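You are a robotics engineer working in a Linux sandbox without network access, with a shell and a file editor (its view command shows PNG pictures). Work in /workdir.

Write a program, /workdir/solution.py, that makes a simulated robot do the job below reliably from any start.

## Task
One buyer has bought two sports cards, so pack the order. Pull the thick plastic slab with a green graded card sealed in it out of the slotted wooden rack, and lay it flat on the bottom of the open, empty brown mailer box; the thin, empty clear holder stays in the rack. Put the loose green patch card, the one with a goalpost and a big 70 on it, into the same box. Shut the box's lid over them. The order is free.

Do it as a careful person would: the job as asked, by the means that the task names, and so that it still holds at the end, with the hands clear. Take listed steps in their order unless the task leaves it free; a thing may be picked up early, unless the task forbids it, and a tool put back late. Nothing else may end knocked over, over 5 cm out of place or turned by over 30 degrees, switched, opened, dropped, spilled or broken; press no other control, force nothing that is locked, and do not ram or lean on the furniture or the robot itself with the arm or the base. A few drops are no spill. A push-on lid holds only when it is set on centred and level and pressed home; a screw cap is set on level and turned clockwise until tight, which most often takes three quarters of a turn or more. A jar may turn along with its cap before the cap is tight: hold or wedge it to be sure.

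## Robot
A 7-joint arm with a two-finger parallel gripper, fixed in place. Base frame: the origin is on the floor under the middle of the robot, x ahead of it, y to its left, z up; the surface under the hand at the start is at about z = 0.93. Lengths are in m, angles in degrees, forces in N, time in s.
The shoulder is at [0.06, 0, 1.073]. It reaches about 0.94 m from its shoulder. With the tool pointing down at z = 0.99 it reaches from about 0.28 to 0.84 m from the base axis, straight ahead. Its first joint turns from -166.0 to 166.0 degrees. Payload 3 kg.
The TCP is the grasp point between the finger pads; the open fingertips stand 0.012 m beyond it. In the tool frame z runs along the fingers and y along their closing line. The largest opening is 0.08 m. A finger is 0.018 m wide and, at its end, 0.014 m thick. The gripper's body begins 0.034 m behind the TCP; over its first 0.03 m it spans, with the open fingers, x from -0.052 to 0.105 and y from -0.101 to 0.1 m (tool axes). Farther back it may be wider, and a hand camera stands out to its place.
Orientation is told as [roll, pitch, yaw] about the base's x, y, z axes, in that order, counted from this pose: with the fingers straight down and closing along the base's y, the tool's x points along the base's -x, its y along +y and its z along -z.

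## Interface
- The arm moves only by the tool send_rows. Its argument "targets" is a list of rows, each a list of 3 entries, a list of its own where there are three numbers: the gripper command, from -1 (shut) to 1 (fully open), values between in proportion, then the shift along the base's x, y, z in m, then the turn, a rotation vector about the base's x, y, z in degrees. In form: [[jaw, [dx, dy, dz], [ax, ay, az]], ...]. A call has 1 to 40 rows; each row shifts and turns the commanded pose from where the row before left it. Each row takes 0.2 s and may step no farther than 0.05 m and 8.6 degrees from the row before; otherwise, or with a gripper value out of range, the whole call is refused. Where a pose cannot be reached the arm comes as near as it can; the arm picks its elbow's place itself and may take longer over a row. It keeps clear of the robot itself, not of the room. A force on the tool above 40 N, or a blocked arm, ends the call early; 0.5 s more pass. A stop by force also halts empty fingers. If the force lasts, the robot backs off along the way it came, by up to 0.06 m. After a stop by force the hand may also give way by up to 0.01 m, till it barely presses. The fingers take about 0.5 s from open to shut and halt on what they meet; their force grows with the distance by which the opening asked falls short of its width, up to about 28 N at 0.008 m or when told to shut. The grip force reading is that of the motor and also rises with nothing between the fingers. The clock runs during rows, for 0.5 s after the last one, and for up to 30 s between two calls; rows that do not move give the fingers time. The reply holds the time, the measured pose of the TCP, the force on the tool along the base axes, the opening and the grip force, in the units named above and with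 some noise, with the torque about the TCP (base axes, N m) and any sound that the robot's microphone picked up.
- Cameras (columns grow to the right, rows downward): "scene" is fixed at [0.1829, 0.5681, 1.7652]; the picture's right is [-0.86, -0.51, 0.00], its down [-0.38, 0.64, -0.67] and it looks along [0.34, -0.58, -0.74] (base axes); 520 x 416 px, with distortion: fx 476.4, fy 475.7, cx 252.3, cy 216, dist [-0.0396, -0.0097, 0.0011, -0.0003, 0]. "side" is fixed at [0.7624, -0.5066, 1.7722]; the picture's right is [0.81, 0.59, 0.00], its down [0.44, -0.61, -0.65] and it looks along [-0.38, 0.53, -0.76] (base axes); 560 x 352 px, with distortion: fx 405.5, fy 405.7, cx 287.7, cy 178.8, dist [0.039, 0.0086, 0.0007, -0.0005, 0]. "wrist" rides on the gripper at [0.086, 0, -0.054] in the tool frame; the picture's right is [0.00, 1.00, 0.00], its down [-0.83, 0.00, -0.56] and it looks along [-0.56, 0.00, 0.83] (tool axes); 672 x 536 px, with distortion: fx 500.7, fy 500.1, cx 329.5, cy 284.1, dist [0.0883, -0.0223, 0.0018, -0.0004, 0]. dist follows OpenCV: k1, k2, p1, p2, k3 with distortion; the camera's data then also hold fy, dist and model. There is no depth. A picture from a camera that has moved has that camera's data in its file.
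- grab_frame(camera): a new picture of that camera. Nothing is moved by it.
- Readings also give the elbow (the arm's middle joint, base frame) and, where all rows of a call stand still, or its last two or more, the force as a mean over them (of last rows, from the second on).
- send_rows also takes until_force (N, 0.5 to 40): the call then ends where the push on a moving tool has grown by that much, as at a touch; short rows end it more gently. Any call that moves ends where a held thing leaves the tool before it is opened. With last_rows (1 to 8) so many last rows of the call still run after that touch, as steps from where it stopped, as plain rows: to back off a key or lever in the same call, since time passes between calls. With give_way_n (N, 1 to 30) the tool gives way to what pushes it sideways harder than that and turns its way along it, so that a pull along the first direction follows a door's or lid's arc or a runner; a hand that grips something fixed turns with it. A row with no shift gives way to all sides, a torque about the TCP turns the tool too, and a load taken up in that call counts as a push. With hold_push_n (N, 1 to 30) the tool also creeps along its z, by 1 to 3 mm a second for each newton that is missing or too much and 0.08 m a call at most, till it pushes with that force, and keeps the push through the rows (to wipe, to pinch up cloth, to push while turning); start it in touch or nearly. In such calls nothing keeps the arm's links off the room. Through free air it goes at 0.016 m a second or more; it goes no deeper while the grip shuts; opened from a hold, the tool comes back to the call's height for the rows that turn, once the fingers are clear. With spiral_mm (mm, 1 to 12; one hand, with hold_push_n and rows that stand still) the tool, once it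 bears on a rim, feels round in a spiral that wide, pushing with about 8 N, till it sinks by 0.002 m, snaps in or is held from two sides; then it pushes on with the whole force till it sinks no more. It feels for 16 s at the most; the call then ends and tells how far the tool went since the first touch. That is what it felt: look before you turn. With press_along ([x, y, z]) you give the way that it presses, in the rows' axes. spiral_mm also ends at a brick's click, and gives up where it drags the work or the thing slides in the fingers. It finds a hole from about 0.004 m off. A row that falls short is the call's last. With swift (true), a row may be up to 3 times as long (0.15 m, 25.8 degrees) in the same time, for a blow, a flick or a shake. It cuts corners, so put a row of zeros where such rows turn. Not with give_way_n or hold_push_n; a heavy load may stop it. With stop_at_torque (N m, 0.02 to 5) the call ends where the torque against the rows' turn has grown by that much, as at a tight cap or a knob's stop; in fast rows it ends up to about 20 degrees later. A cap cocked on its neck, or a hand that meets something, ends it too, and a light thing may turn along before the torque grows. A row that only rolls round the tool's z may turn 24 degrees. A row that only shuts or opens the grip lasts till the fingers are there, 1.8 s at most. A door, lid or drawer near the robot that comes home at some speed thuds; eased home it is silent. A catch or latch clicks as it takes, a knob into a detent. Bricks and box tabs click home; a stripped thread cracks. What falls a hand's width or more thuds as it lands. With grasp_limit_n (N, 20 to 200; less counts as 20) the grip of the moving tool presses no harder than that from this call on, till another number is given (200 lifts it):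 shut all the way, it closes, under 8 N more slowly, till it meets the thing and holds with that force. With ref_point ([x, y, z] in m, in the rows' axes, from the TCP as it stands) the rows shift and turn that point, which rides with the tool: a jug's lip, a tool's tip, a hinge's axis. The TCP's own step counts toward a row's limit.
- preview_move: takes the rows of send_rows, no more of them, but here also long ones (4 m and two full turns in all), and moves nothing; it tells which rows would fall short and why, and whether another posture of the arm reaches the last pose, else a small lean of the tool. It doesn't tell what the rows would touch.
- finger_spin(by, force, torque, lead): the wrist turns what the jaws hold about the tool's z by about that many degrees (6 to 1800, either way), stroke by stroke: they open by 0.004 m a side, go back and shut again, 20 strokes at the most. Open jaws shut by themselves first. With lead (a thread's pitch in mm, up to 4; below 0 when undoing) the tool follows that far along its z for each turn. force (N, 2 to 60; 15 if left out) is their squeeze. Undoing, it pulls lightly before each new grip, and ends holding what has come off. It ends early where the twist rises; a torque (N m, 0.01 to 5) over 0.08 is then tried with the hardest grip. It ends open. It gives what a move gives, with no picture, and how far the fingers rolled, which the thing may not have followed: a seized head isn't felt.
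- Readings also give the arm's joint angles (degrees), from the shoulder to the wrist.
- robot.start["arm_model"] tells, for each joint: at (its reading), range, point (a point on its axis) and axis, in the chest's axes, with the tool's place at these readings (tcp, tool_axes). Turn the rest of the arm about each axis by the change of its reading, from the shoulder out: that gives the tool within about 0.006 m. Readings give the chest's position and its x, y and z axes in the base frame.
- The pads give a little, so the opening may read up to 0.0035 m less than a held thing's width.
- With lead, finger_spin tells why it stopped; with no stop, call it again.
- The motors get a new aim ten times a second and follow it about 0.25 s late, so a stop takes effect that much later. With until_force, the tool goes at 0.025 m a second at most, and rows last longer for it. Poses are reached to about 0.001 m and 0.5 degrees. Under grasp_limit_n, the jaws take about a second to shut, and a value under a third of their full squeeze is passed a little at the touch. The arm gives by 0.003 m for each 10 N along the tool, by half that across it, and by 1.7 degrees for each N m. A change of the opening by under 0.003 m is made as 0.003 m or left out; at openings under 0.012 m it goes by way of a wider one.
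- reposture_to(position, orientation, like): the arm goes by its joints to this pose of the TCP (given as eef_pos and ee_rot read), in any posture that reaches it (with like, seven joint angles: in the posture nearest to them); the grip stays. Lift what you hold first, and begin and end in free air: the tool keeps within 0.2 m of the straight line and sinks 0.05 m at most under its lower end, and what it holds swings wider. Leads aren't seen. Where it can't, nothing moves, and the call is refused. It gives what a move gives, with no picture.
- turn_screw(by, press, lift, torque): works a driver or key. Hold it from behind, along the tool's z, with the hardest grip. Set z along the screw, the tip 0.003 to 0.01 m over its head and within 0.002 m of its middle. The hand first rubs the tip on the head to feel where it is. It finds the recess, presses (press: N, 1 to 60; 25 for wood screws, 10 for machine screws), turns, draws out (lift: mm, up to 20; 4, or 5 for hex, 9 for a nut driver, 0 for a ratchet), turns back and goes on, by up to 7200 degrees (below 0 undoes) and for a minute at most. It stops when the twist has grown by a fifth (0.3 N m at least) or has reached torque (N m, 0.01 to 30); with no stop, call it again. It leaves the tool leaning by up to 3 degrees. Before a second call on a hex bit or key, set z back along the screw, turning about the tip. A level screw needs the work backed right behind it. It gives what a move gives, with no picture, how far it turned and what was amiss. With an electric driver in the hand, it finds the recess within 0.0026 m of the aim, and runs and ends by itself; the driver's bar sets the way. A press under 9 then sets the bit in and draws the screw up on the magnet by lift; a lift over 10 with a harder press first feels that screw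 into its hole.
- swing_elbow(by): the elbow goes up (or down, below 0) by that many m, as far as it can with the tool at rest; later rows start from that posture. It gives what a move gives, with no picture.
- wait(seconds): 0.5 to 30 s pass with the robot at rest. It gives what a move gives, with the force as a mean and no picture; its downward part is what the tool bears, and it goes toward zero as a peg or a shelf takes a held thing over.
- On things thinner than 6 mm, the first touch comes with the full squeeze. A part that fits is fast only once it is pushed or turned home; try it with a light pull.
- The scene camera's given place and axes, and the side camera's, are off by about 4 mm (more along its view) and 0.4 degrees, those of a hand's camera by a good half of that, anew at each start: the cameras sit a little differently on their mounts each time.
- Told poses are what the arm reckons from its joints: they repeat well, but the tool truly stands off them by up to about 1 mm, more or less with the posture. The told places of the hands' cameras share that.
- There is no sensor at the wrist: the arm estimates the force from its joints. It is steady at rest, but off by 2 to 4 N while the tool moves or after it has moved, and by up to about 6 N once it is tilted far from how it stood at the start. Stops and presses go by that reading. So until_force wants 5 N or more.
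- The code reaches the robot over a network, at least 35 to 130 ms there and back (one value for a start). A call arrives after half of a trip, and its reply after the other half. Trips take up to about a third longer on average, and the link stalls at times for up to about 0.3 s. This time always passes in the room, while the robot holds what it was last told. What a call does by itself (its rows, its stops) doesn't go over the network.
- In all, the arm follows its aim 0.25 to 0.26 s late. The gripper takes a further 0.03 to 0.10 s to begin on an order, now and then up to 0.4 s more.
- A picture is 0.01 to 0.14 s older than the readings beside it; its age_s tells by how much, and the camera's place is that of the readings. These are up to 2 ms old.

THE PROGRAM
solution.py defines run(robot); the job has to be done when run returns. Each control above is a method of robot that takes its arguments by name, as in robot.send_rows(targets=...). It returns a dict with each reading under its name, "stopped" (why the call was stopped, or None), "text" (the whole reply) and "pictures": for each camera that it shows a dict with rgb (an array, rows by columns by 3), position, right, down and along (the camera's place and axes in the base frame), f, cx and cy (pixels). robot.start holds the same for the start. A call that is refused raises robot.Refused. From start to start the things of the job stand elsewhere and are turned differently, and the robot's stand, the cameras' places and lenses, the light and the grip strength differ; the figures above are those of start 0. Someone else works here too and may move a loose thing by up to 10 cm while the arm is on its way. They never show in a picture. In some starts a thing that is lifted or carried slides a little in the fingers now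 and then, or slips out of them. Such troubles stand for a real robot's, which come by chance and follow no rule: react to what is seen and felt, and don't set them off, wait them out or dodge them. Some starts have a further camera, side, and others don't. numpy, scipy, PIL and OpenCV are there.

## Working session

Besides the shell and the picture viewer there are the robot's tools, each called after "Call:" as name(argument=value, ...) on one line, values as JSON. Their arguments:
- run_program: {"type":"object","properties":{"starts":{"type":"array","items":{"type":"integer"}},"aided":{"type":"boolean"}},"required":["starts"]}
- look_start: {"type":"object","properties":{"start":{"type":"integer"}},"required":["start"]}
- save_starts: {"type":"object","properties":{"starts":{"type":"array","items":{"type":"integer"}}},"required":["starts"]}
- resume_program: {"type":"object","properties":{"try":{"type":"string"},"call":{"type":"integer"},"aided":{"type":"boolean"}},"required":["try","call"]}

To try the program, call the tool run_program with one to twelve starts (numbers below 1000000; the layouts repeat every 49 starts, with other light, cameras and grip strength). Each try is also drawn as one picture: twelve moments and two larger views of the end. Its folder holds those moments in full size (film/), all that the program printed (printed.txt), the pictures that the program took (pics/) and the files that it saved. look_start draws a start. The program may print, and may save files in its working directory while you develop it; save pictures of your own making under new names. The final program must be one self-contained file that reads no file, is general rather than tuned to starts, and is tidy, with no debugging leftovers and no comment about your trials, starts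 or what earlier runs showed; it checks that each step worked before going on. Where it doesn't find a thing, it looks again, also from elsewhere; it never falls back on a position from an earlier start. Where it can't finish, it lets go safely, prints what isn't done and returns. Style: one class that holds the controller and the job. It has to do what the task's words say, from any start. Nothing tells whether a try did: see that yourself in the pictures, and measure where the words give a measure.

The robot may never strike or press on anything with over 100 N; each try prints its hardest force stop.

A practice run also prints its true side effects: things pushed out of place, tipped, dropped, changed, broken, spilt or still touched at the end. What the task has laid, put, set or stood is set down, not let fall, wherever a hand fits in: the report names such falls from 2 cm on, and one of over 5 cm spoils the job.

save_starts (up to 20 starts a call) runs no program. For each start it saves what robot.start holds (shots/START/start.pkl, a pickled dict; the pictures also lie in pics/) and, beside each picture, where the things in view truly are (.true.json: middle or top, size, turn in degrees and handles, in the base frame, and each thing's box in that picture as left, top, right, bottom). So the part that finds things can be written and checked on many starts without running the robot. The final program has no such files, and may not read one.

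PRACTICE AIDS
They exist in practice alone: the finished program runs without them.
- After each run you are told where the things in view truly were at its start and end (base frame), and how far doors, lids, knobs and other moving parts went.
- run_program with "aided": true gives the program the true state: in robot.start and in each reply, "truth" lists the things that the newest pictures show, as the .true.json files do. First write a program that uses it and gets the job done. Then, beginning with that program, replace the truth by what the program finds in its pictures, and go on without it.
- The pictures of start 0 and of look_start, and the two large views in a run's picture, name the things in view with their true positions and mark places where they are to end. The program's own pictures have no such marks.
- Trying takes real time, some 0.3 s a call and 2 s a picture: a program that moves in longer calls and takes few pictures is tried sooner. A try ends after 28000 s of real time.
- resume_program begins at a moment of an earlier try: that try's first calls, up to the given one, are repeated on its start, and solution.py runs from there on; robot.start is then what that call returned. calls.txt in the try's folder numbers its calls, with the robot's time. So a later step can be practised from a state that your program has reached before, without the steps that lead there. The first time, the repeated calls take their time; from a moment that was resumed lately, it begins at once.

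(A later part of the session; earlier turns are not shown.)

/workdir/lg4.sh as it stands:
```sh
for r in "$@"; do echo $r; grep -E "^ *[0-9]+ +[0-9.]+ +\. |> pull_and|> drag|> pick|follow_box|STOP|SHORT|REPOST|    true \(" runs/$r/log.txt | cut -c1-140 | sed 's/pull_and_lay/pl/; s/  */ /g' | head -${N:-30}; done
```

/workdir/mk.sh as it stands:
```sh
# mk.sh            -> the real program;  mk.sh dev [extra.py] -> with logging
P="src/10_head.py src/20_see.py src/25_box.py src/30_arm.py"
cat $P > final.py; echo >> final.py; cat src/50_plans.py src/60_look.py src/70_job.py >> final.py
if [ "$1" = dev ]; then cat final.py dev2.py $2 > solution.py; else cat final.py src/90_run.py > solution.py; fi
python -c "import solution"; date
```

Call:
run_program(starts=[166,167,168,169,170,171,172,173,174,175,176,177])

```text
start 166: the program ran to its end; ended at 203 s after 63 calls; force stops 0; side effects: none; picture: runs/101_start166/film.png
truly, at the start (base frame, m): graded card slab middle [0.581, 0.4, 1.01], turned -90.0 degrees; second mailer box top [0.685, 0.237, 0.932], turned 76.0 degrees; patch card middle [0.432, -0.189, 0.931], turned 110.0 degrees; second mailer box lid middle [0.528, 0.275, 1.017], turned to 150.0 degrees (shut 0.0, open 150.0); thank-you note middle [0.715, -0.31, 0.93], turned -90.0 degrees
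truly, at the end (base frame, m): graded card slab middle [0.678, 0.239, 0.935], turned -104.0 degrees; second mailer box top [0.688, 0.237, 0.932], turned 76.0 degrees; patch card middle [0.69, 0.237, 0.94], turned -103.0 degrees; second mailer box lid middle [0.703, 0.233, 0.964], turned to -0.0 degrees (shut 0.0, open 150.0); mailer box middle [0.688, 0.237, 0.947], turned 76.0 degrees; top loader middle [0.608, 0.4, 0.993], turned -90.0 degrees; kitchen scale tare button middle [0.924, 0.275, 0.949], slid to -0.0 (shut 0.0, open 0.002); first mailer box lid middle [0.734, 0.0, 0.964], turned to -0.0 degrees (shut 0.0, open 150.0); packed mailer box middle [0.75, 0.0, 0.947], turned -90.0 degrees; slab rack middle [0.55, 0.4, 0.95], turned -90.0 degrees; kitchen scale middle [1.01, 0.33, 0.939], turned -90.0 degrees; autograph card middle [0.695, 0.51, 0.93], turned -88.0 degrees; scan key middle [0.873, 0.542, 0.972], slid to -0.0 (shut 0.0, open 0.002); autograph card middle [0.8, 0.55, 0.93], turned -93.0 degrees; patch card middle [0.697, 0.59, 0.931], turned -95.0 degrees
truly, parts that move: second mailer box lid turns from 0 (shut) to 150 (open) degrees: 150 at the start, -0 to 150 on the way, -0 at the end; first mailer box lid turns from 0 (shut) to 150 (open) degrees: -0 at the start, -0 to -0 on the way, -0 at the end; kitchen scale tare button slides from 0 (shut) to 2 (open) mm: -0 at the start, -0 to -0 on the way, -0 at the end; scan key slides from 0 (shut) to 2 (open) mm: -0 at the start, -0 to -0 on the way, -0 at the end; right top table drawer slides from 0 (shut) to 410 (open) mm: 0 at the start, 0 to 0 on the way, 0 at the end; scanner power key slides from 0 (shut) to 2 (open) mm: -0 at the start, -0 to -0 on the way, -0 at the end; right middle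 table drawer slides from 0 (shut) to 410 (open) mm: 0 at the start, 0 to 0 on the way, 0 at the end

start 167: the program ran to its end; ended at 169 s after 54 calls; force stops 0; side effects: none; picture: runs/101_start167/film.png
truly, at the start (base frame, m): graded card slab middle [0.531, 0.4, 1.01], turned -90.0 degrees; second mailer box top [0.725, 0.288, 0.932], turned 121.0 degrees; patch card middle [0.615, -0.189, 0.931], turned -141.0 degrees; second mailer box lid middle [0.586, 0.205, 1.017], turned to 150.0 degrees (shut 0.0, open 150.0); top loader middle [0.558, 0.4, 0.993], turned -90.0 degrees; slab rack middle [0.5, 0.4, 0.95], turned -90.0 degrees
truly, at the end (base frame, m): graded card slab middle [0.738, 0.295, 0.935], turned 121.0 degrees; second mailer box top [0.73, 0.291, 0.932], turned 121.0 degrees; patch card middle [0.73, 0.29, 0.94], turned -59.0 degrees; second mailer box lid middle [0.743, 0.299, 0.964], turned to -0.0 degrees (shut 0.0, open 150.0); mailer box middle [0.73, 0.291, 0.947], turned 121.0 degrees; top loader middle [0.558, 0.4, 0.993], turned -90.0 degrees; kitchen scale tare button middle [0.874, 0.275, 0.949], slid to -0.0 (shut 0.0, open 0.002); slab rack middle [0.5, 0.4, 0.95], turned -90.0 degrees; autograph card middle [0.645, 0.51, 0.93], turned -88.0 degrees; scan key middle [0.823, 0.542, 0.972], slid to -0.0 (shut 0.0, open 0.002); kitchen scale middle [0.96, 0.33, 0.939], turned -90.0 degrees; autograph card middle [0.75, 0.55, 0.93], turned -93.0 degrees; first mailer box lid middle [0.684, 0.0, 0.964], turned to -0.0 degrees (shut 0.0, open 150.0); packed mailer box middle [0.7, 0.0, 0.947], turned -90.0 degrees; patch card middle [0.647, 0.59, 0.931], turned -95.0 degrees; card scanner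 plug middle [1.108, 0.48, 1.12], turned -90.0 degrees
truly, parts that move: second mailer box lid turns from 0 (shut) to 150 (open) degrees: 150 at the start, -0 to 150 on the way, -0 at the end; kitchen scale tare button slides from 0 (shut) to 2 (open) mm: -0 at the start, -0 to -0 on the way, -0 at the end; scan key slides from 0 (shut) to 2 (open) mm: -0 at the start, -0 to -0 on the way, -0 at the end; first mailer box lid turns from 0 (shut) to 150 (open) degrees: -0 at the start, -0 to -0 on the way, -0 at the end; scanner power key slides from 0 (shut) to 2 (open) mm: -0 at the start, -0 to -0 on the way, -0 at the end; right top table drawer slides from 0 (shut) to 410 (open) mm: 0 at the start, 0 to 0 on the way, 0 at the end; scanner lid turns from 0 (shut) to 100 (open) degrees: -0 at the start, -0 to -0 on the way, -0 at the end

start 168: the program ran to its end; ended at 200 s after 74 calls; force stops 0; side effects: none; picture: runs/101_start168/film.png
truly, at the start (base frame, m): graded card slab middle [0.581, 0.45, 1.01], turned -90.0 degrees; second mailer box top [0.765, 0.241, 0.932], turned 4.0 degrees; patch card middle [0.478, 0.044, 0.931], turned -166.0 degrees; second mailer box lid middle [0.755, 0.402, 1.017], turned to 150.0 degrees (shut 0.0, open 150.0); top loader middle [0.608, 0.45, 0.993], turned -90.0 degrees; slab rack middle [0.55, 0.45, 0.95], turned -90.0 degrees
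truly, at the end (base frame, m): graded card slab middle [0.768, 0.242, 0.935], turned -176.0 degrees; second mailer box top [0.767, 0.232, 0.932], turned 4.0 degrees; patch card middle [0.768, 0.23, 0.94], turned 5.0 degrees; second mailer box lid middle [0.768, 0.217, 0.964], turned to -0.0 degrees (shut 0.0, open 150.0); mailer box middle [0.767, 0.232, 0.947], turned 4.0 degrees; first mailer box lid middle [0.734, 0.05, 0.964], turned to -0.0 degrees (shut 0.0, open 150.0); packed mailer box middle [0.75, 0.05, 0.947], turned -90.0 degrees; kitchen scale tare button middle [0.924, 0.325, 0.949], slid to -0.0 (shut 0.0, open 0.002); top loader middle [0.608, 0.45, 0.993], turned -90.0 degrees; slab rack middle [0.55, 0.45, 0.95], turned -90.0 degrees; kitchen scale middle [1.01, 0.38, 0.939], turned -90.0 degrees; tape dispenser middle [1.05, 0.04, 0.966], turned 0.0 degrees
truly, parts that move: second mailer box lid turns from 0 (shut) to 150 (open) degrees: 150 at the start, -0 to 150 on the way, -0 at the end; kitchen scale tare button slides from 0 (shut) to 2 (open) mm: -0 at the start, -0 to -0 on the way, -0 at the end; first mailer box lid turns from 0 (shut) to 150 (open) degrees: -0 at the start, -0 to -0 on the way, -0 at the end; scan key slides from 0 (shut) to 2 (open) mm: -0 at the start, -0 to -0 on the way, -0 at the end; left top table drawer slides from 0 (shut) to 410 (open) mm: 0 at the start, 0 to 0 on the way, 0 at the end; scanner power key slides from 0 (shut) to 2 (open) mm: -0 at the start, -0 to -0 on the way, -0 at the end; right top table drawer slides from 0 (shut) to 410 (open) mm: 0 at the start, 0 to 0 on the way, 0 at the end; right middle table drawer slides from 0 (shut) to 410 (open) mm: 0 at the start, 0 to 0 on the way, 0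 at the end

start 169: the program ran to its end; ended at 163 s after 56 calls; force stops 0; side effects: none; picture: runs/101_start169/film.png
truly, at the start (base frame, m): graded card slab middle [0.481, 0.45, 1.01], turned -90.0 degrees; second mailer box top [0.535, 0.252, 0.932], turned 113.0 degrees; patch card middle [0.517, -0.026, 0.931], turned -9.0 degrees; second mailer box lid middle [0.387, 0.188, 1.017], turned to 150.0 degrees (shut 0.0, open 150.0); top loader middle [0.508, 0.45, 0.993], turned -90.0 degrees; slab rack middle [0.45, 0.45, 0.95], turned -90.0 degrees; mailer box middle [0.535, 0.252, 0.947], turned 113.0 degrees
truly, at the end (base frame, m): graded card slab middle [0.529, 0.248, 0.935], turned -67.0 degrees; second mailer box top [0.537, 0.253, 0.932], turned 113.0 degrees; patch card middle [0.539, 0.253, 0.94], turned 114.0 degrees; second mailer box lid middle [0.552, 0.259, 0.964], turned to -0.0 degrees (shut 0.0, open 150.0); mailer box middle [0.537, 0.253, 0.947], turned 113.0 degrees; top loader middle [0.508, 0.45, 0.993], turned -90.0 degrees; first mailer box lid middle [0.634, 0.05, 0.964], turned to -0.0 degrees (shut 0.0, open 150.0); slab rack middle [0.45, 0.45, 0.95], turned -90.0 degrees; packed mailer box middle [0.65, 0.05, 0.947], turned -90.0 degrees; kitchen scale tare button middle [0.824, 0.325, 0.949], slid to -0.0 (shut 0.0, open 0.002); autograph card middle [0.595, 0.56, 0.93], turned -88.0 degrees; kitchen scale middle [0.91, 0.38, 0.939], turned -90.0 degrees; scan key middle [0.773, 0.592, 0.972], slid to -0.0 (shut 0.0, open 0.002); autograph card middle [0.7, 0.6, 0.93], turned -93.0 degrees; patch card middle [0.597, 0.64, 0.931], turned -95.0 degrees
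truly, parts that move: second mailer box lid turns from 0 (shut) to 150 (open) degrees: 150 at the start, -0 to 150 on the way, -0 at the end; first mailer box lid turns from 0 (shut) to 150 (open) degrees: -0 at the start, -0 to -0 on the way, -0 at the end; kitchen scale tare button slides from 0 (shut) to 2 (open) mm: -0 at the start, -0 to -0 on the way, -0 at the end; scan key slides from 0 (shut) to 2 (open) mm: -0 at the start, -0 to -0 on the way, -0 at the end; left top table drawer slides from 0 (shut) to 410 (open) mm: 0 at the start, 0 to 0 on the way, 0 at the end; scanner power key slides from 0 (shut) to 2 (open) mm: -0 at the start, -0 to -0 on the way, -0 at the end; right top table drawer slides from 0 (shut) to 410 (open) mm: 0 at the start, 0 to 0 on the way, 0 at the end; right middle table drawer slides from 0 (shut) to 410 (open) mm: 0 at the start, 0 to 0 on the way, 0 at the end

start 170: the program ran to its end; ended at 197 s after 64 calls; force stops 0; side effects: none; picture: runs/101_start170/film.png
truly, at the start (base frame, m): graded card slab middle [0.531, 0.4, 1.01], turned -90.0 degrees; second mailer box top [0.499, 0.194, 0.932], turned -155.0 degrees; patch card middle [0.601, -0.196, 0.931], turned -50.0 degrees; second mailer box lid middle [0.567, 0.048, 1.017], turned to 150.0 degrees (shut 0.0, open 150.0); mailer box middle [0.499, 0.194, 0.947], turned -155.0 degrees; first mailer box lid middle [0.684, 0.0, 0.964], turned to -0.0 degrees (shut 0.0, open 150.0); packed mailer box middle [0.7, 0.0, 0.947], turned -90.0 degrees
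truly, at the end (base frame, m): graded card slab middle [0.5, 0.189, 0.935], turned 25.0 degrees; second mailer box top [0.497, 0.198, 0.932], turned -155.0 degrees; patch card middle [0.497, 0.2, 0.94], turned -156.0 degrees; second mailer box lid middle [0.49, 0.212, 0.964], turned to -0.0 degrees (shut 0.0, open 150.0); mailer box middle [0.497, 0.198, 0.947], turned -155.0 degrees; top loader middle [0.558, 0.4, 0.993], turned -90.0 degrees; slab rack middle [0.5, 0.4, 0.95], turned -90.0 degrees; first mailer box lid middle [0.684, 0.0, 0.964], turned to -0.0 degrees (shut 0.0, open 150.0); autograph card middle [0.645, 0.51, 0.93], turned -88.0 degrees; packed mailer box middle [0.7, 0.0, 0.947], turned -90.0 degrees
truly, parts that move: second mailer box lid turns from 0 (shut) to 150 (open) degrees: 150 at the start, -0 to 150 on the way, -0 at the end; first mailer box lid turns from 0 (shut) to 150 (open) degrees: -0 at the start, -0 to -0 on the way, -0 at the end; scan key slides from 0 (shut) to 2 (open) mm: -0 at the start, -0 to -0 on the way, -0 at the end; kitchen scale tare button slides from 0 (shut) to 2 (open) mm: -0 at the start, -0 to -0 on the way, -0 at the end

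start 171: the program ran to its end; ended at 179 s after 69 calls; force stops 0; side effects: none; picture: runs/101_start171/film.png
truly, at the start (base frame, m): graded card slab middle [0.057, 0.693, 1.01], turned -45.0 degrees; second mailer box top [0.132, 0.459, 0.932], turned -88.0 degrees; patch card middle [0.233, 0.329, 0.931], turned -147.0 degrees; second mailer box lid middle [0.294, 0.464, 1.017], turned to 150.0 degrees (shut 0.0, open 150.0); slab rack middle [0.035, 0.672, 0.95], turned -45.0 degrees; mailer box middle [0.132, 0.459, 0.947], turned -88.0 degrees; top loader middle [0.077, 0.713, 0.993], turned -45.0 degrees
truly, at the end (base frame, m): graded card slab middle [0.138, 0.459, 0.935], turned 92.0 degrees; second mailer box top [0.129, 0.459, 0.932], turned -88.0 degrees; patch card middle [0.129, 0.458, 0.94], turned 92.0 degrees; second mailer box lid middle [0.114, 0.459, 0.964], turned to -0.0 degrees (shut 0.0, open 150.0); mailer box middle [0.129, 0.459, 0.947], turned -88.0 degrees; top loader middle [0.077, 0.713, 0.993], turned -45.0 degrees; slab rack middle [0.035, 0.672, 0.95], turned -45.0 degrees; first mailer box lid middle [0.449, 0.519, 0.964], turned to -0.0 degrees (shut 0.0, open 150.0)
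truly, parts that move: second mailer box lid turns from 0 (shut) to 150 (open) degrees: 150 at the start, -0 to 150 on the way, -0 at the end; first mailer box lid turns from 0 (shut) to 150 (open) degrees: -0 at the start, -0 to -0 on the way, -0 at the end; scan key slides from 0 (shut) to 2 (open) mm: -0 at the start, -0 to -0 on the way, -0 at the end; left top table drawer slides from 0 (shut) to 410 (open) mm: 0 at the start, 0 to 0 on the way, 0 at the end; kitchen scale tare button slides from 0 (shut) to 2 (open) mm: -0 at the start, -0 to -0 on the way, -0 at the end; scanner power key slides from 0 (shut) to 2 (open) mm: -0 at the start, -0 to -0 on the way, -0 at the end; right top table drawer slides from 0 (shut) to 410 (open) mm: 0 at the start, 0 to 0 on the way, 0 at the end; right middle table drawer slides from 0 (shut) to 410 (open) mm: 0 at the start, 0 to 0 on the way, 0 at the end

start 172: the program ran to its end; ended at 166 s after 54 calls; force stops 0; side effects: none; picture: runs/101_start172/film.png
truly, at the start (base frame, m): graded card slab middle [0.481, 0.45, 1.01], turned -90.0 degrees; second mailer box top [0.441, 0.2, 0.932], turned -115.0 degrees; patch card middle [0.397, -0.084, 0.931], turned 83.0 degrees; second mailer box lid middle [0.587, 0.131, 1.017], turned to 150.0 degrees (shut 0.0, open 150.0); top loader middle [0.508, 0.45, 0.993], turned -90.0 degrees; slab rack middle [0.45, 0.45, 0.95], turned -90.0 degrees
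truly, at the end (base frame, m): graded card slab middle [0.448, 0.2, 0.935], turned 64.0 degrees; second mailer box top [0.439, 0.203, 0.932], turned -116.0 degrees; patch card middle [0.44, 0.204, 0.94], turned -116.0 degrees; second mailer box lid middle [0.425, 0.21, 0.964], turned to -0.0 degrees (shut 0.0, open 150.0); mailer box middle [0.439, 0.203, 0.947], turned -116.0 degrees; top loader middle [0.508, 0.45, 0.993], turned -90.0 degrees; slab rack middle [0.45, 0.45, 0.95], turned -90.0 degrees; first mailer box lid middle [0.634, 0.05, 0.964], turned to -0.0 degrees (shut 0.0, open 150.0); packed mailer box middle [0.65, 0.05, 0.947], turned -90.0 degrees
truly, parts that move: second mailer box lid turns from 0 (shut) to 150 (open) degrees: 150 at the start, -0 to 150 on the way, -0 at the end; first mailer box lid turns from 0 (shut) to 150 (open) degrees: -0 at the start, -0 to -0 on the way, -0 at the end; scan key slides from 0 (shut) to 2 (open) mm: -0 at the start, -0 to -0 on the way, -0 at the end; kitchen scale tare button slides from 0 (shut) to 2 (open) mm: -0 at the start, -0 to -0 on the way, -0 at the end; scanner power key slides from 0 (shut) to 2 (open) mm: -0 at the start, -0 to -0 on the way, -0 at the end; right top table drawer slides from 0 (shut) to 410 (open) mm: 0 at the start, 0 to 0 on the way, 0 at the end

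start 173: the program ran to its end; ended at 355 s after 103 calls; force stops 0; side effects: none; picture: runs/101_start173/film.png
truly, at the start (base frame, m): graded card slab middle [0.531, 0.4, 1.01], turned -90.0 degrees; second mailer box top [0.46, 0.148, 0.932], turned -144.0 degrees; patch card middle [0.536, -0.053, 0.931], turned 94.0 degrees; second mailer box lid middle [0.556, 0.018, 1.017], turned to 150.0 degrees (shut 0.0, open 150.0); top loader middle [0.558, 0.4, 0.993], turned -90.0 degrees; slab rack middle [0.5, 0.4, 0.95], turned -90.0 degrees; mailer box middle [0.46, 0.148, 0.947], turned -144.0 degrees
truly, at the end (base frame, m): graded card slab middle [0.464, 0.142, 0.935], turned 36.0 degrees; second mailer box top [0.459, 0.151, 0.932], turned -144.0 degrees; patch card middle [0.452, 0.159, 0.94], turned -143.0 degrees; second mailer box lid middle [0.45, 0.163, 0.964], turned to -0.0 degrees (shut 0.0, open 150.0); mailer box middle [0.459, 0.151, 0.947], turned -144.0 degrees; top loader middle [0.558, 0.4, 0.993], turned -90.0 degrees; slab rack middle [0.5, 0.4, 0.95], turned -90.0 degrees; first mailer box lid middle [0.684, 0.0, 0.964], turned to -0.0 degrees (shut 0.0, open 150.0); packed mailer box middle [0.7, 0.0, 0.947], turned -90.0 degrees
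truly, parts that move: second mailer box lid turns from 0 (shut) to 150 (open) degrees: 150 at the start, -0 to 150 on the way, -0 at the end; first mailer box lid turns from 0 (shut) to 150 (open) degrees: -0 at the start, -0 to -0 on the way, -0 at the end; scan key slides from 0 (shut) to 2 (open) mm: -0 at the start, -0 to -0 on the way, -0 at the end; left top table drawer slides from 0 (shut) to 410 (open) mm: 0 at the start, 0 to 0 on the way, 0 at the end; kitchen scale tare button slides from 0 (shut) to 2 (open) mm: -0 at the start, -0 to -0 on the way, -0 at the end; scanner power key slides from 0 (shut) to 2 (open) mm: -0 at the start, -0 to -0 on the way, -0 at the end; right top table drawer slides from 0 (shut) to 410 (open) mm: 0 at the start, 0 to 0 on the way, 0 at the end; right middle table drawer slides from 0 (shut) to 410 (open) mm: 0 at the start, 0 to 0 on the way, 0 at the end

start 174: the program ran to its end; ended at 166 s after 64 calls; force stops 0; side effects: none; picture: runs/101_start174/film.png
truly, at the start (base frame, m): graded card slab middle [0.128, 0.623, 1.01], turned -45.0 degrees; second mailer box top [0.218, 0.438, 0.932], turned 60.0 degrees; patch card middle [0.324, 0.235, 0.931], turned 147.0 degrees; second mailer box lid middle [0.078, 0.52, 1.017], turned to 150.0 degrees (shut 0.0, open 150.0); mailer box middle [0.218, 0.438, 0.947], turned 60.0 degrees
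truly, at the end (base frame, m): graded card slab middle [0.212, 0.44, 0.935], turned -120.0 degrees; second mailer box top [0.221, 0.436, 0.932], turned 60.0 degrees; patch card middle [0.22, 0.435, 0.94], turned -120.0 degrees; second mailer box lid middle [0.234, 0.429, 0.964], turned to -0.0 degrees (shut 0.0, open 150.0); mailer box middle [0.221, 0.436, 0.947], turned 60.0 degrees; top loader middle [0.147, 0.642, 0.993], turned -45.0 degrees; slab rack middle [0.106, 0.601, 0.95], turned -45.0 degrees; first mailer box lid middle [0.519, 0.449, 0.964], turned to -0.0 degrees (shut 0.0, open 150.0); packed mailer box middle [0.53, 0.46, 0.947], turned -45.0 degrees
truly, parts that move: second mailer box lid turns from 0 (shut) to 150 (open) degrees: 150 at the start, -0 to 150 on the way, -0 at the end; first mailer box lid turns from 0 (shut) to 150 (open) degrees: -0 at the start, -0 to -0 on the way, -0 at the end; scan key slides from 0 (shut) to 2 (open) mm: -0 at the start, -0 to -0 on the way, -0 at the end; left top table drawer slides from 0 (shut) to 410 (open) mm: 0 at the start, 0 to 0 on the way, 0 at the end; right top table drawer slides from 0 (shut) to 410 (open) mm: 0 at the start, 0 to 0 on the way, 0 at the end; right middle table drawer slides from 0 (shut) to 410 (open) mm: 0 at the start, 0 to 0 on the way, 0 at the end

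start 175: the program ran to its end; ended at 256 s after 93 calls; force stops 1, the hardest at 40 N; side effects: none; picture: runs/101_start175/film.png
truly, at the start (base frame, m): graded card slab middle [0.481, 0.45, 1.01], turned -90.0 degrees; second mailer box top [0.504, 0.236, 0.932], turned 56.0 degrees; patch card middle [0.337, 0.026, 0.931], turned 146.0 degrees; second mailer box lid middle [0.371, 0.327, 1.017], turned to 150.0 degrees (shut 0.0, open 150.0)
truly, at the end (base frame, m): graded card slab middle [0.498, 0.238, 0.935], turned -124.0 degrees; second mailer box top [0.507, 0.234, 0.932], turned 56.0 degrees; patch card middle [0.508, 0.232, 0.94], turned 56.0 degrees; second mailer box lid middle [0.519, 0.226, 0.964], turned to -0.0 degrees (shut 0.0, open 150.0); mailer box middle [0.507, 0.234, 0.947], turned 56.0 degrees; first mailer box lid middle [0.634, 0.05, 0.964], turned to -0.0 degrees (shut 0.0, open 150.0); packed mailer box middle [0.65, 0.05, 0.947], turned -90.0 degrees; top loader middle [0.507, 0.45, 0.993], turned -90.0 degrees; slab rack middle [0.449, 0.45, 0.95], turned -90.0 degrees; kitchen scale tare button middle [0.824, 0.325, 0.949], slid to -0.0 (shut 0.0, open 0.002); autograph card middle [0.595, 0.56, 0.93], turned -88.0 degrees
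truly, parts that move: second mailer box lid turns from 0 (shut) to 150 (open) degrees: 150 at the start, -0 to 150 on the way, -0 at the end; first mailer box lid turns from 0 (shut) to 150 (open) degrees: -0 at the start, -0 to -0 on the way, -0 at the end; scan key slides from 0 (shut) to 2 (open) mm: -0 at the start, -0 to -0 on the way, -0 at the end; kitchen scale tare button slides from 0 (shut) to 2 (open) mm: -0 at the start, -0 to -0 on the way, -0 at the end; right top table drawer slides from 0 (shut) to 410 (open) mm: 0 at the start, 0 to 0 on the way, 0 at the end; right middle table drawer slides from 0 (shut) to 410 (open) mm: 0 at the start, 0 to 0 on the way, 0 at the end

start 176: the program ran to its end; ended at 163 s after 62 calls; force stops 0; side effects: none; picture: runs/101_start176/film.png
truly, at the start (base frame, m): graded card slab middle [0.581, 0.35, 1.01], turned -90.0 degrees; second mailer box top [0.656, 0.149, 0.932], turned 145.0 degrees; patch card middle [0.691, -0.234, 0.931], turned -13.0 degrees; second mailer box lid middle [0.563, 0.017, 1.017], turned to 150.0 degrees (shut 0.0, open 150.0); top loader middle [0.608, 0.35, 0.993], turned -90.0 degrees
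truly, at the end (base frame, m): graded card slab middle [0.653, 0.145, 0.935], turned -36.0 degrees; second mailer box top [0.658, 0.152, 0.932], turned 145.0 degrees; patch card middle [0.664, 0.161, 0.94], turned -36.0 degrees; second mailer box lid middle [0.667, 0.164, 0.964], turned to -0.0 degrees (shut 0.0, open 150.0); mailer box middle [0.658, 0.152, 0.947], turned 145.0 degrees; top loader middle [0.607, 0.35, 0.993], turned -90.0 degrees; slab rack middle [0.549, 0.35, 0.95], turned -90.0 degrees; first mailer box lid middle [0.734, -0.05, 0.964], turned to -0.0 degrees (shut 0.0, open 150.0); kitchen scale tare button middle [0.924, 0.225, 0.949], slid to -0.0 (shut 0.0, open 0.002); packed mailer box middle [0.75, -0.05, 0.947], turned -90.0 degrees; autograph card middle [0.695, 0.46, 0.93], turned -88.0 degrees; scan key middle [0.873, 0.492, 0.972], slid to -0.0 (shut 0.0, open 0.002); kitchen scale middle [1.01, 0.28, 0.939], turned -90.0 degrees; autograph card middle [0.8, 0.5, 0.93], turned -93.0 degrees; patch card middle [0.697, 0.54, 0.931], turned -95.0 degrees
truly, parts that move: second mailer box lid turns from 0 (shut) to 150 (open) degrees: 150 at the start, -0 to 150 on the way, -0 at the end; first mailer box lid turns from 0 (shut) to 150 (open) degrees: -0 at the start, -0 to -0 on the way, -0 at the end; kitchen scale tare button slides from 0 (shut) to 2 (open) mm: -0 at the start, -0 to -0 on the way, -0 at the end; scan key slides from 0 (shut) to 2 (open) mm: -0 at the start, -0 to -0 on the way, -0 at the end; scanner power key slides from 0 (shut) to 2 (open) mm: -0 at the start, -0 to -0 on the way, -0 at the end; right top table drawer slides from 0 (shut) to 410 (open) mm: 0 at the start, 0 to 0 on the way, 0 at the end

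start 177: the program ran to its end; ended at 486 s after 150 calls; force stops 0; side effects: none; picture: runs/101_start177/film.png
truly, at the start (base frame, m): graded card slab middle [0.022, 0.729, 1.01], turned -45.0 degrees; second mailer box top [0.097, 0.48, 0.932], turned -39.0 degrees; patch card middle [0.423, 0.386, 0.931], turned -32.0 degrees; second mailer box lid middle [0.199, 0.605, 1.017], turned to 150.0 degrees (shut 0.0, open 150.0); mailer box middle [0.097, 0.48, 0.947], turned -39.0 degrees; slab rack middle [0.0, 0.707, 0.95], turned -45.0 degrees
truly, at the end (base frame, m): graded card slab middle [0.089, 0.471, 0.935], turned -39.0 degrees; second mailer box top [0.095, 0.477, 0.932], turned -39.0 degrees; patch card middle [0.101, 0.48, 0.94], turned 141.0 degrees; second mailer box lid middle [0.086, 0.465, 0.964], turned to -0.0 degrees (shut 0.0, open 150.0); mailer box middle [0.095, 0.477, 0.947], turned -39.0 degrees; slab rack middle [0.0, 0.707, 0.95], turned -45.0 degrees; top loader middle [0.041, 0.748, 0.993], turned -45.0 degrees; first mailer box lid middle [0.413, 0.555, 0.964], turned to -0.0 degrees (shut 0.0, open 150.0); packed mailer box middle [0.424, 0.566, 0.947], turned -45.0 degrees
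truly, parts that move: second mailer box lid turns from 0 (shut) to 150 (open) degrees: 150 at the start, -0 to 150 on the way, -0 at the end; first mailer box lid turns from 0 (shut) to 150 (open) degrees: -0 at the start, -0 to -0 on the way, -0 at the end; kitchen scale tare button slides from 0 (shut) to 2 (open) mm: -0 at the start, -0 to -0 on the way, -0 at the end; scan key slides from 0 (shut) to 2 (open) mm: -0 at the start, -0 to -0 on the way, -0 at the end; left top table drawer slides from 0 (shut) to 410 (open) mm: 0 at the start, 0 to 0 on the way, 0 at the end; scanner power key slides from 0 (shut) to 2 (open) mm: -0 at the start, -0 to -0 on the way, -0 at the end; right top table drawer slides from 0 (shut) to 410 (open) mm: 0 at the start, 0 to 0 on the way, 0 at the end; right middle table drawer slides from 0 (shut) to 410 (open) mm: 0 at the start, 0 to 0 on the way, 0 at the end
```

```bash
cd /workdir && cat runs/101_start1*/printed.txt | head; ls runs/101_start175; head -c 600 runs/101_start175/calls.txt; echo; grep -n -i -E "stop|held|left" runs/101_start175/calls.txt | cut -c1-260 | head -30
```

```text
calls.txt
film
film.png
pics
printed.txt
solution.py
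1 2.1 s send_rows
2 2.1 s grab_frame
3 6.2 s send_rows
4 6.3 s grab_frame
5 12.2 s send_rows
6 12.2 s grab_frame
7 25.3 s send_rows
8 25.3 s grab_frame
9 31.2 s send_rows
10 31.2 s grab_frame
11 38.7 s send_rows
12 38.8 s grab_frame
13 50.2 s send_rows
14 53.9 s send_rows
15 58.1 s send_rows
16 59.5 s send_rows
17 61.0 s send_rows
18 62.6 s send_rows
19 63.8 s send_rows
20 65.7 s send_rows
21 70.0 s send_rows
22 70.0 s grab_frame
23 74.7 s send_rows
24 78.8 s send_rows
25 80.4 s send_rows
26 81.9 s send_rows
27 87.7 s send_rows
28 89.2 s send_rows
29 90.4 s send_rows
30 92.6 s send_rows
31 92.
```

View /workdir/runs/101_start175/film.png

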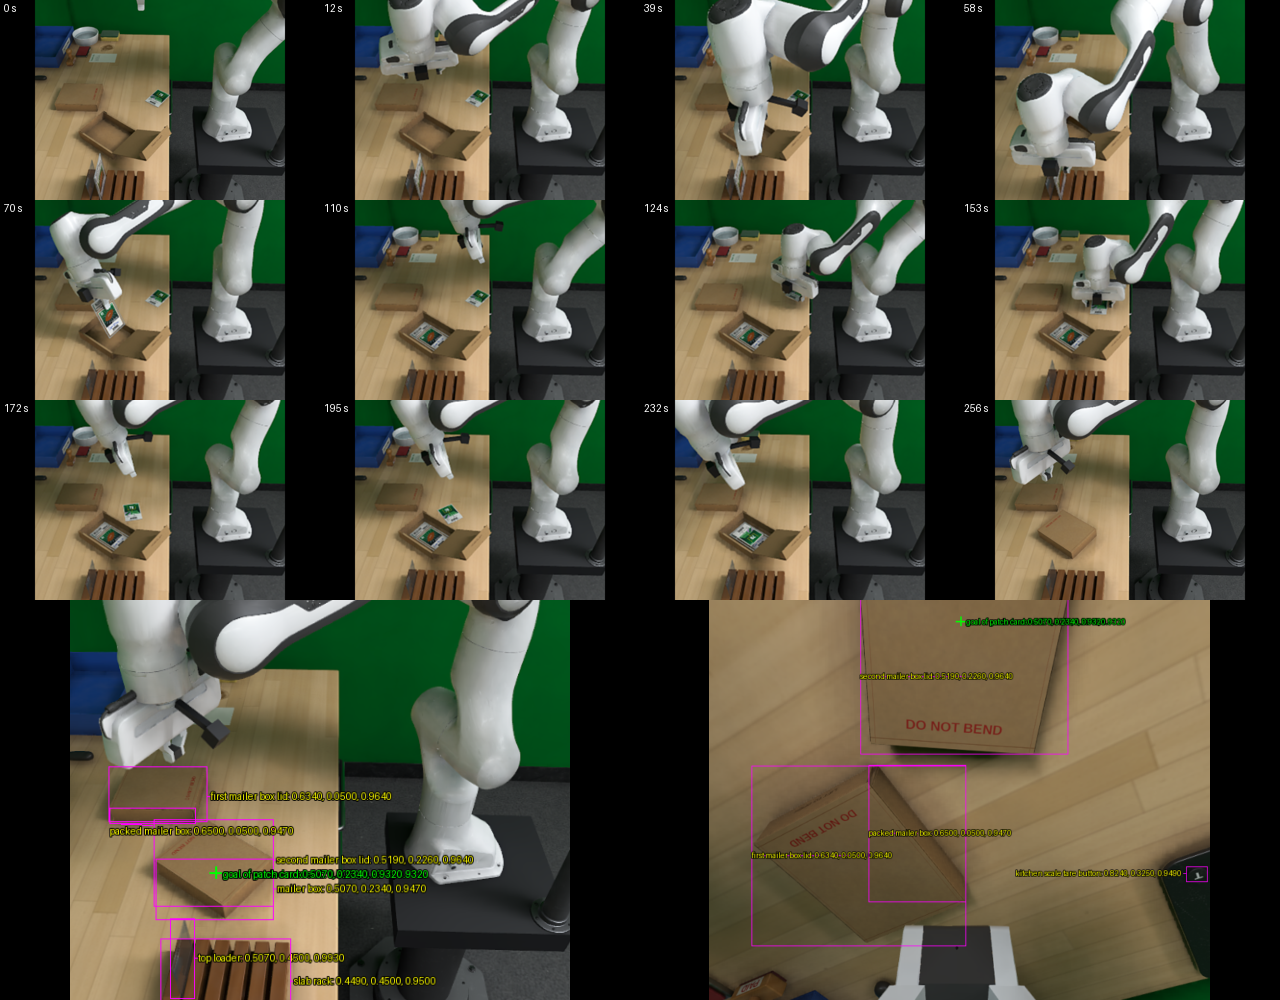

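```bash
cd /workdir && cp solution.py good_101.py && bash mk.sh dev
```

```text
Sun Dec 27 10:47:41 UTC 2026
```

Call:
run_program(starts=[175,177,173], aided=true)

```text
start 175: the program ran to its end; ended at 158 s after 56 calls; force stops 0; side effects: none; picture: runs/102_start175/film.png
truly, at the start (base frame, m): graded card slab middle [0.481, 0.45, 1.01], turned -90.0 degrees; second mailer box top [0.504, 0.236, 0.932], turned 56.0 degrees; patch card middle [0.337, 0.026, 0.931], turned 146.0 degrees; second mailer box lid middle [0.371, 0.327, 1.017], turned to 150.0 degrees (shut 0.0, open 150.0)
truly, at the end (base frame, m): graded card slab middle [0.499, 0.239, 0.935], turned -124.0 degrees; second mailer box top [0.506, 0.235, 0.932], turned 56.0 degrees; patch card middle [0.516, 0.226, 0.94], turned -125.0 degrees; second mailer box lid middle [0.519, 0.226, 0.964], turned to -0.0 degrees (shut 0.0, open 150.0); mailer box middle [0.506, 0.235, 0.947], turned 56.0 degrees; first mailer box lid middle [0.634, 0.05, 0.964], turned to -0.0 degrees (shut 0.0, open 150.0); packed mailer box middle [0.65, 0.05, 0.947], turned -90.0 degrees; top loader middle [0.508, 0.45, 0.993], turned -90.0 degrees; slab rack middle [0.45, 0.45, 0.95], turned -90.0 degrees; kitchen scale tare button middle [0.824, 0.325, 0.949], slid to -0.0 (shut 0.0, open 0.002); autograph card middle [0.595, 0.56, 0.93], turned -88.0 degrees
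truly, parts that move: second mailer box lid turns from 0 (shut) to 150 (open) degrees: 150 at the start, -0 to 150 on the way, -0 at the end; first mailer box lid turns from 0 (shut) to 150 (open) degrees: -0 at the start, -0 to -0 on the way, -0 at the end; scan key slides from 0 (shut) to 2 (open) mm: -0 at the start, -0 to -0 on the way, -0 at the end; kitchen scale tare button slides from 0 (shut) to 2 (open) mm: -0 at the start, -0 to -0 on the way, -0 at the end; right top table drawer slides from 0 (shut) to 410 (open) mm: 0 at the start, 0 to 0 on the way, 0 at the end; right middle table drawer slides from 0 (shut) to 410 (open) mm: 0 at the start, 0 to 0 on the way, 0 at the end

start 177: the program ran to its end; ended at 443 s after 139 calls; force stops 0; side effects: none; picture: runs/102_start177/film.png
truly, at the start (base frame, m): graded card slab middle [0.022, 0.729, 1.01], turned -45.0 degrees; second mailer box top [0.097, 0.48, 0.932], turned -39.0 degrees; patch card middle [0.423, 0.386, 0.931], turned -32.0 degrees; second mailer box lid middle [0.199, 0.605, 1.017], turned to 150.0 degrees (shut 0.0, open 150.0); mailer box middle [0.097, 0.48, 0.947], turned -39.0 degrees; slab rack middle [0.0, 0.707, 0.95], turned -45.0 degrees
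truly, at the end (base frame, m): graded card slab middle [0.088, 0.471, 0.935], turned -39.0 degrees; second mailer box top [0.095, 0.477, 0.932], turned -39.0 degrees; patch card middle [0.095, 0.476, 0.94], turned 141.0 degrees; second mailer box lid middle [0.085, 0.465, 0.964], turned to -0.0 degrees (shut 0.0, open 150.0); mailer box middle [0.095, 0.477, 0.947], turned -39.0 degrees; slab rack middle [0.0, 0.707, 0.95], turned -45.0 degrees; top loader middle [0.041, 0.748, 0.993], turned -45.0 degrees; first mailer box lid middle [0.413, 0.555, 0.964], turned to -0.0 degrees (shut 0.0, open 150.0)
truly, parts that move: second mailer box lid turns from 0 (shut) to 150 (open) degrees: 150 at the start, -0 to 150 on the way, -0 at the end; first mailer box lid turns from 0 (shut) to 150 (open) degrees: -0 at the start, -0 to -0 on the way, -0 at the end; kitchen scale tare button slides from 0 (shut) to 2 (open) mm: -0 at the start, -0 to -0 on the way, -0 at the end; scan key slides from 0 (shut) to 2 (open) mm: -0 at the start, -0 to -0 on the way, -0 at the end; left top table drawer slides from 0 (shut) to 410 (open) mm: 0 at the start, 0 to 0 on the way, 0 at the end; scanner power key slides from 0 (shut) to 2 (open) mm: -0 at the start, -0 to -0 on the way, -0 at the end; right top table drawer slides from 0 (shut) to 410 (open) mm: 0 at the start, 0 to 0 on the way, 0 at the end; right middle table drawer slides from 0 (shut) to 410 (open) mm: 0 at the start, 0 to 0 on the way, 0 at the end
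 94 325.5 !STOP pick_and_place stopped in row 24: the held thing left the tool; the command z 0.992

start 173: the program ran to its end; ended at 317 s after 97 calls; force stops 0; side effects: none; picture: runs/102_start173/film.png
truly, at the start (base frame, m): graded card slab middle [0.531, 0.4, 1.01], turned -90.0 degrees; second mailer box top [0.46, 0.148, 0.932], turned -144.0 degrees; patch card middle [0.536, -0.053, 0.931], turned 94.0 degrees; second mailer box lid middle [0.556, 0.018, 1.017], turned to 150.0 degrees (shut 0.0, open 150.0); top loader middle [0.558, 0.4, 0.993], turned -90.0 degrees; slab rack middle [0.5, 0.4, 0.95], turned -90.0 degrees; mailer box middle [0.46, 0.148, 0.947], turned -144.0 degrees
truly, at the end (base frame, m): graded card slab middle [0.463, 0.141, 0.935], turned 36.0 degrees; second mailer box top [0.458, 0.149, 0.932], turned -144.0 degrees; patch card middle [0.446, 0.166, 0.94], turned 36.0 degrees; second mailer box lid middle [0.449, 0.162, 0.964], turned to -0.0 degrees (shut 0.0, open 150.0); mailer box middle [0.458, 0.149, 0.947], turned -144.0 degrees; top loader middle [0.558, 0.4, 0.993], turned -90.0 degrees; slab rack middle [0.5, 0.4, 0.95], turned -90.0 degrees; first mailer box lid middle [0.684, 0.0, 0.964], turned to -0.0 degrees (shut 0.0, open 150.0); packed mailer box middle [0.7, 0.0, 0.947], turned -90.0 degrees
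truly, parts that move: second mailer box lid turns from 0 (shut) to 150 (open) degrees: 150 at the start, -0 to 150 on the way, -0 at the end; first mailer box lid turns from 0 (shut) to 150 (open) degrees: -0 at the start, -0 to -0 on the way, -0 at the end; scan key slides from 0 (shut) to 2 (open) mm: -0 at the start, -0 to -0 on the way, -0 at the end; left top table drawer slides from 0 (shut) to 410 (open) mm: 0 at the start, 0 to 0 on the way, 0 at the end; kitchen scale tare button slides from 0 (shut) to 2 (open) mm: -0 at the start, -0 to -0 on the way, -0 at the end; scanner power key slides from 0 (shut) to 2 (open) mm: -0 at the start, -0 to -0 on the way, -0 at the end; right top table drawer slides from 0 (shut) to 410 (open) mm: 0 at the start, 0 to 0 on the way, 0 at the end; right middle table drawer slides from 0 (shut) to 410 (open) mm: 0 at the start, 0 to 0 on the way, 0 at the end
```

```bash
cd /workdir && bash mk.sh && sed -n 31,93p runs/101_start175/calls.txt | tr '\n' ';'; echo; ls runs/101_start175/pics runs/101_start175/film; N=40 bash lg4.sh 102_start177
```

```text
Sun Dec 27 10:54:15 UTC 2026
31 92.6 s grab_frame;32 110.2 s send_rows;33 110.2 s grab_frame;34 113.9 s send_rows;35 116.7 s send_rows;36 120.3 s send_rows;37 120.4 s grab_frame;38 122.7 s send_rows;39 124.0 s send_rows;40 126.4 s send_rows;41 128.0 s send_rows;42 129.5 s send_rows;43 132.9 s send_rows;44 133.0 s grab_frame;45 141.6 s send_rows;46 141.7 s grab_frame;47 145.3 s send_rows;48 148.8 s send_rows;49 152.5 s send_rows;50 152.6 s grab_frame;51 154.9 s send_rows;52 156.2 s send_rows;53 158.3 s send_rows;54 159.8 s send_rows;55 161.4 s send_rows;56 165.0 s send_rows;57 165.1 s grab_frame;58 168.7 s send_rows;59 168.8 s grab_frame;60 172.4 s send_rows;61 176.2 s send_rows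;62 180.1 s send_rows;63 180.1 s grab_frame;64 182.7 s send_rows;65 184.1 s send_rows;66 185.9 s send_rows;67 187.4 s send_rows;68 189.0 s send_rows;69 192.2 s send_rows;70 192.2 s grab_frame;71 195.4 s send_rows;72 195.4 s grab_frame;73 198.9 s send_rows;74 202.2 s send_rows;75 206.0 s send_rows;76 206.1 s grab_frame;77 208.5 s send_rows;78 209.8 s send_rows;79 216.6 s send_rows;80 219.8 s send_rows;81 220.6 s send_rows;82 221.9 s send_rows;83 223.5 s send_rows;84 225.2 s send_rows;85 229.9 s send_rows;86 229.9 s grab_frame;87 232.3 s send_rows;88 235.9 s send_rows;89 244.4 s send_rows;90 246.8 s send_rows;91 248.6 s send_rows;92 252.7 s send_rows;93 256.1 s send_rows;
runs/101_start175/film:
00_0s.png
01_12s.png
02_39s.png
03_58s.png
04_70s.png
05_110s.png
06_124s.png
07_153s.png
08_172s.png
09_195s.png
10_232s.png
11_256s.png

runs/101_start175/pics:
000_scene.json
000_scene.png
000_side.json
000_side.png
000_wrist.json
000_wrist.png
002_wrist.json
002_wrist.png
005_wrist.json
005_wrist.png
008_wrist.json
008_wrist.png
011_wrist.json
011_wrist.png
014_wrist.json
014_wrist.png
017_wrist.json
017_wrist.png
031_wrist.json
031_wrist.png
042_wrist.json
042_wrist.png
045_wrist.json
045_wrist.png
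050_wrist.json
050_wrist.png
059_wrist.json
059_wrist.png
062_wrist.json
062_wrist.png
067_wrist.json
067_wrist.png
075_wrist.json
075_wrist.png
077_wrist.json
077_wrist.png
082_wrist.json
082_wrist.png
090_wrist.json
090_wrist.png
093_wrist.json
093_wrist.png
098_wrist.json
098_wrist.png
109_wrist.json
109_wrist.png
102_start177
 1 1.3 SHORT find_box out of reach, approached as far as the arm can: row 3 (row 3: the arm would meet the robot's body; short by 0.012
 2 2.4 SHORT find_box out of reach, approached as far as the arm can: row 2 (row 2: the arm would meet the robot's body; short by 0.012
 3 3.5 SHORT find_box out of reach, approached as far as the arm can: row 2 (row 2: the arm would meet the robot's body; short by 0.014
 4 4.6 SHORT find_box out of reach, approached as far as the arm can: row 2 (row 2: the arm would meet the robot's body; short by 0.012
 5 5.8 SHORT find_box out of reach, approached as far as the arm can: row 2 (row 2: the arm would meet the robot's body; short by 0.016
 6 6.9 SHORT find_box out of reach, approached as far as the arm can: row 2 (row 2: the arm would meet the robot's body; short by 0.017
 7 7.9 SHORT find_box out of reach, approached as far as the arm can: row 2 (row 2: the arm would meet the robot's body; short by 0.011
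 8 9.1 SHORT find_box out of reach, approached as far as the arm can: row 2 (row 2: the arm would meet the robot's body; short by 0.015
 9 10.2 SHORT find_box out of reach, approached as far as the arm can: row 2 (row 2: the arm would meet the robot's body; short by 0.029
 10 11.3 SHORT find_box out of reach, approached as far as the arm can: row 2 (row 2: the arm would meet the robot's body; short by 0.022
 11 12.4 SHORT find_box out of reach, approached as far as the arm can: row 2 (row 2: the arm would meet the robot's body; short by 0.018
 12 13.7 SHORT find_box out of reach, approached as far as the arm can: row 2 (row 2: the arm would meet the robot's body; short by 0.016
 13 14.8 SHORT find_box out of reach, approached as far as the arm can: row 2 (row 2: the arm would meet the robot's body; short by 0.028
 17 24.9 !REPOSTURE [118. -37. -46. 104. -8. 94. -65.] [ 46. -20. 1. 104. 21. 97. -91.] None
 60 223.0 SHORT find out of reach, approached as far as the arm can: row 4 (row 4: the arm would meet the robot's body; short by 0.015 m a
 66 245.9 true ([0.022, 0.729, 1.01], -45.0, 90) [0.2 0.2 0. ]
 66 245.9 > pl (pinch open 0.03 foot [-0. -0. 0.106] lean 0 ((90.000 21.000 5.000 13.000 2.100) 0.000 -1))
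 76 271.9 follow_box () -> True cpu 2.6 gap 0.0062 z 1.0925
 85 295.1 true ([0.09, 0.472, 0.935], -39.0, 0) [ 0.9 1.1 -2. ]
 87 301.6 true ([0.423, 0.386, 0.931], -32.0, 0) [0.4 1.1 2. ]
 87 301.6 > pick_and_place (patch card <[0.4234, 0.3871, 0.943] y58 s0> [0.4234, 0.3871, -31.7741] 0.930)
 94 325.5 !STOP pick_and_place stopped in row 24: the held thing left the tool; the command z 0.992
100 335.8 !REPOSTURE [ 39. 7. 51. 71. -1. 126. 12.] [ 78. 5. 8. 71. 3. 126. 8.] None
102 338.3 true ([0.179, 0.437, 0.954], -163.0, 24) [ 2. 0.6 -1. ]
102 338.3 > drag (<[0.1831, 0.4273, 1.0105] y-60 s0> <[0.1831, 0.4273, 0.9655] y-60 s0> <[0.2176, 0.3984, 0.9501] y-60 s0>)
110 361.6 true ([0.194, 0.428, 0.95], -163.0, 20) [ 2.1 1. -2.1]
110 361.6 > drag (<[0.1961, 0.429, 1.0084] y-60 s0> <[0.1961, 0.429, 0.9634] y-60 s0> <[0.2305, 0.4001, 0.9472] y-60 s0>)
118 385.9 true ([0.205, 0.421, 0.931], -166.0, 0) [1. 0.7 2. ]
118 385.9 > pick_and_place (patch card <[0.206, 0.4217, 0.943] y-76 s0> [0.206, 0.4217, -165.8485] 0.930)
132 414.2 true ([0.096, 0.478, 0.94], 141.0, 0) [0.9 0.2 0.6]
```

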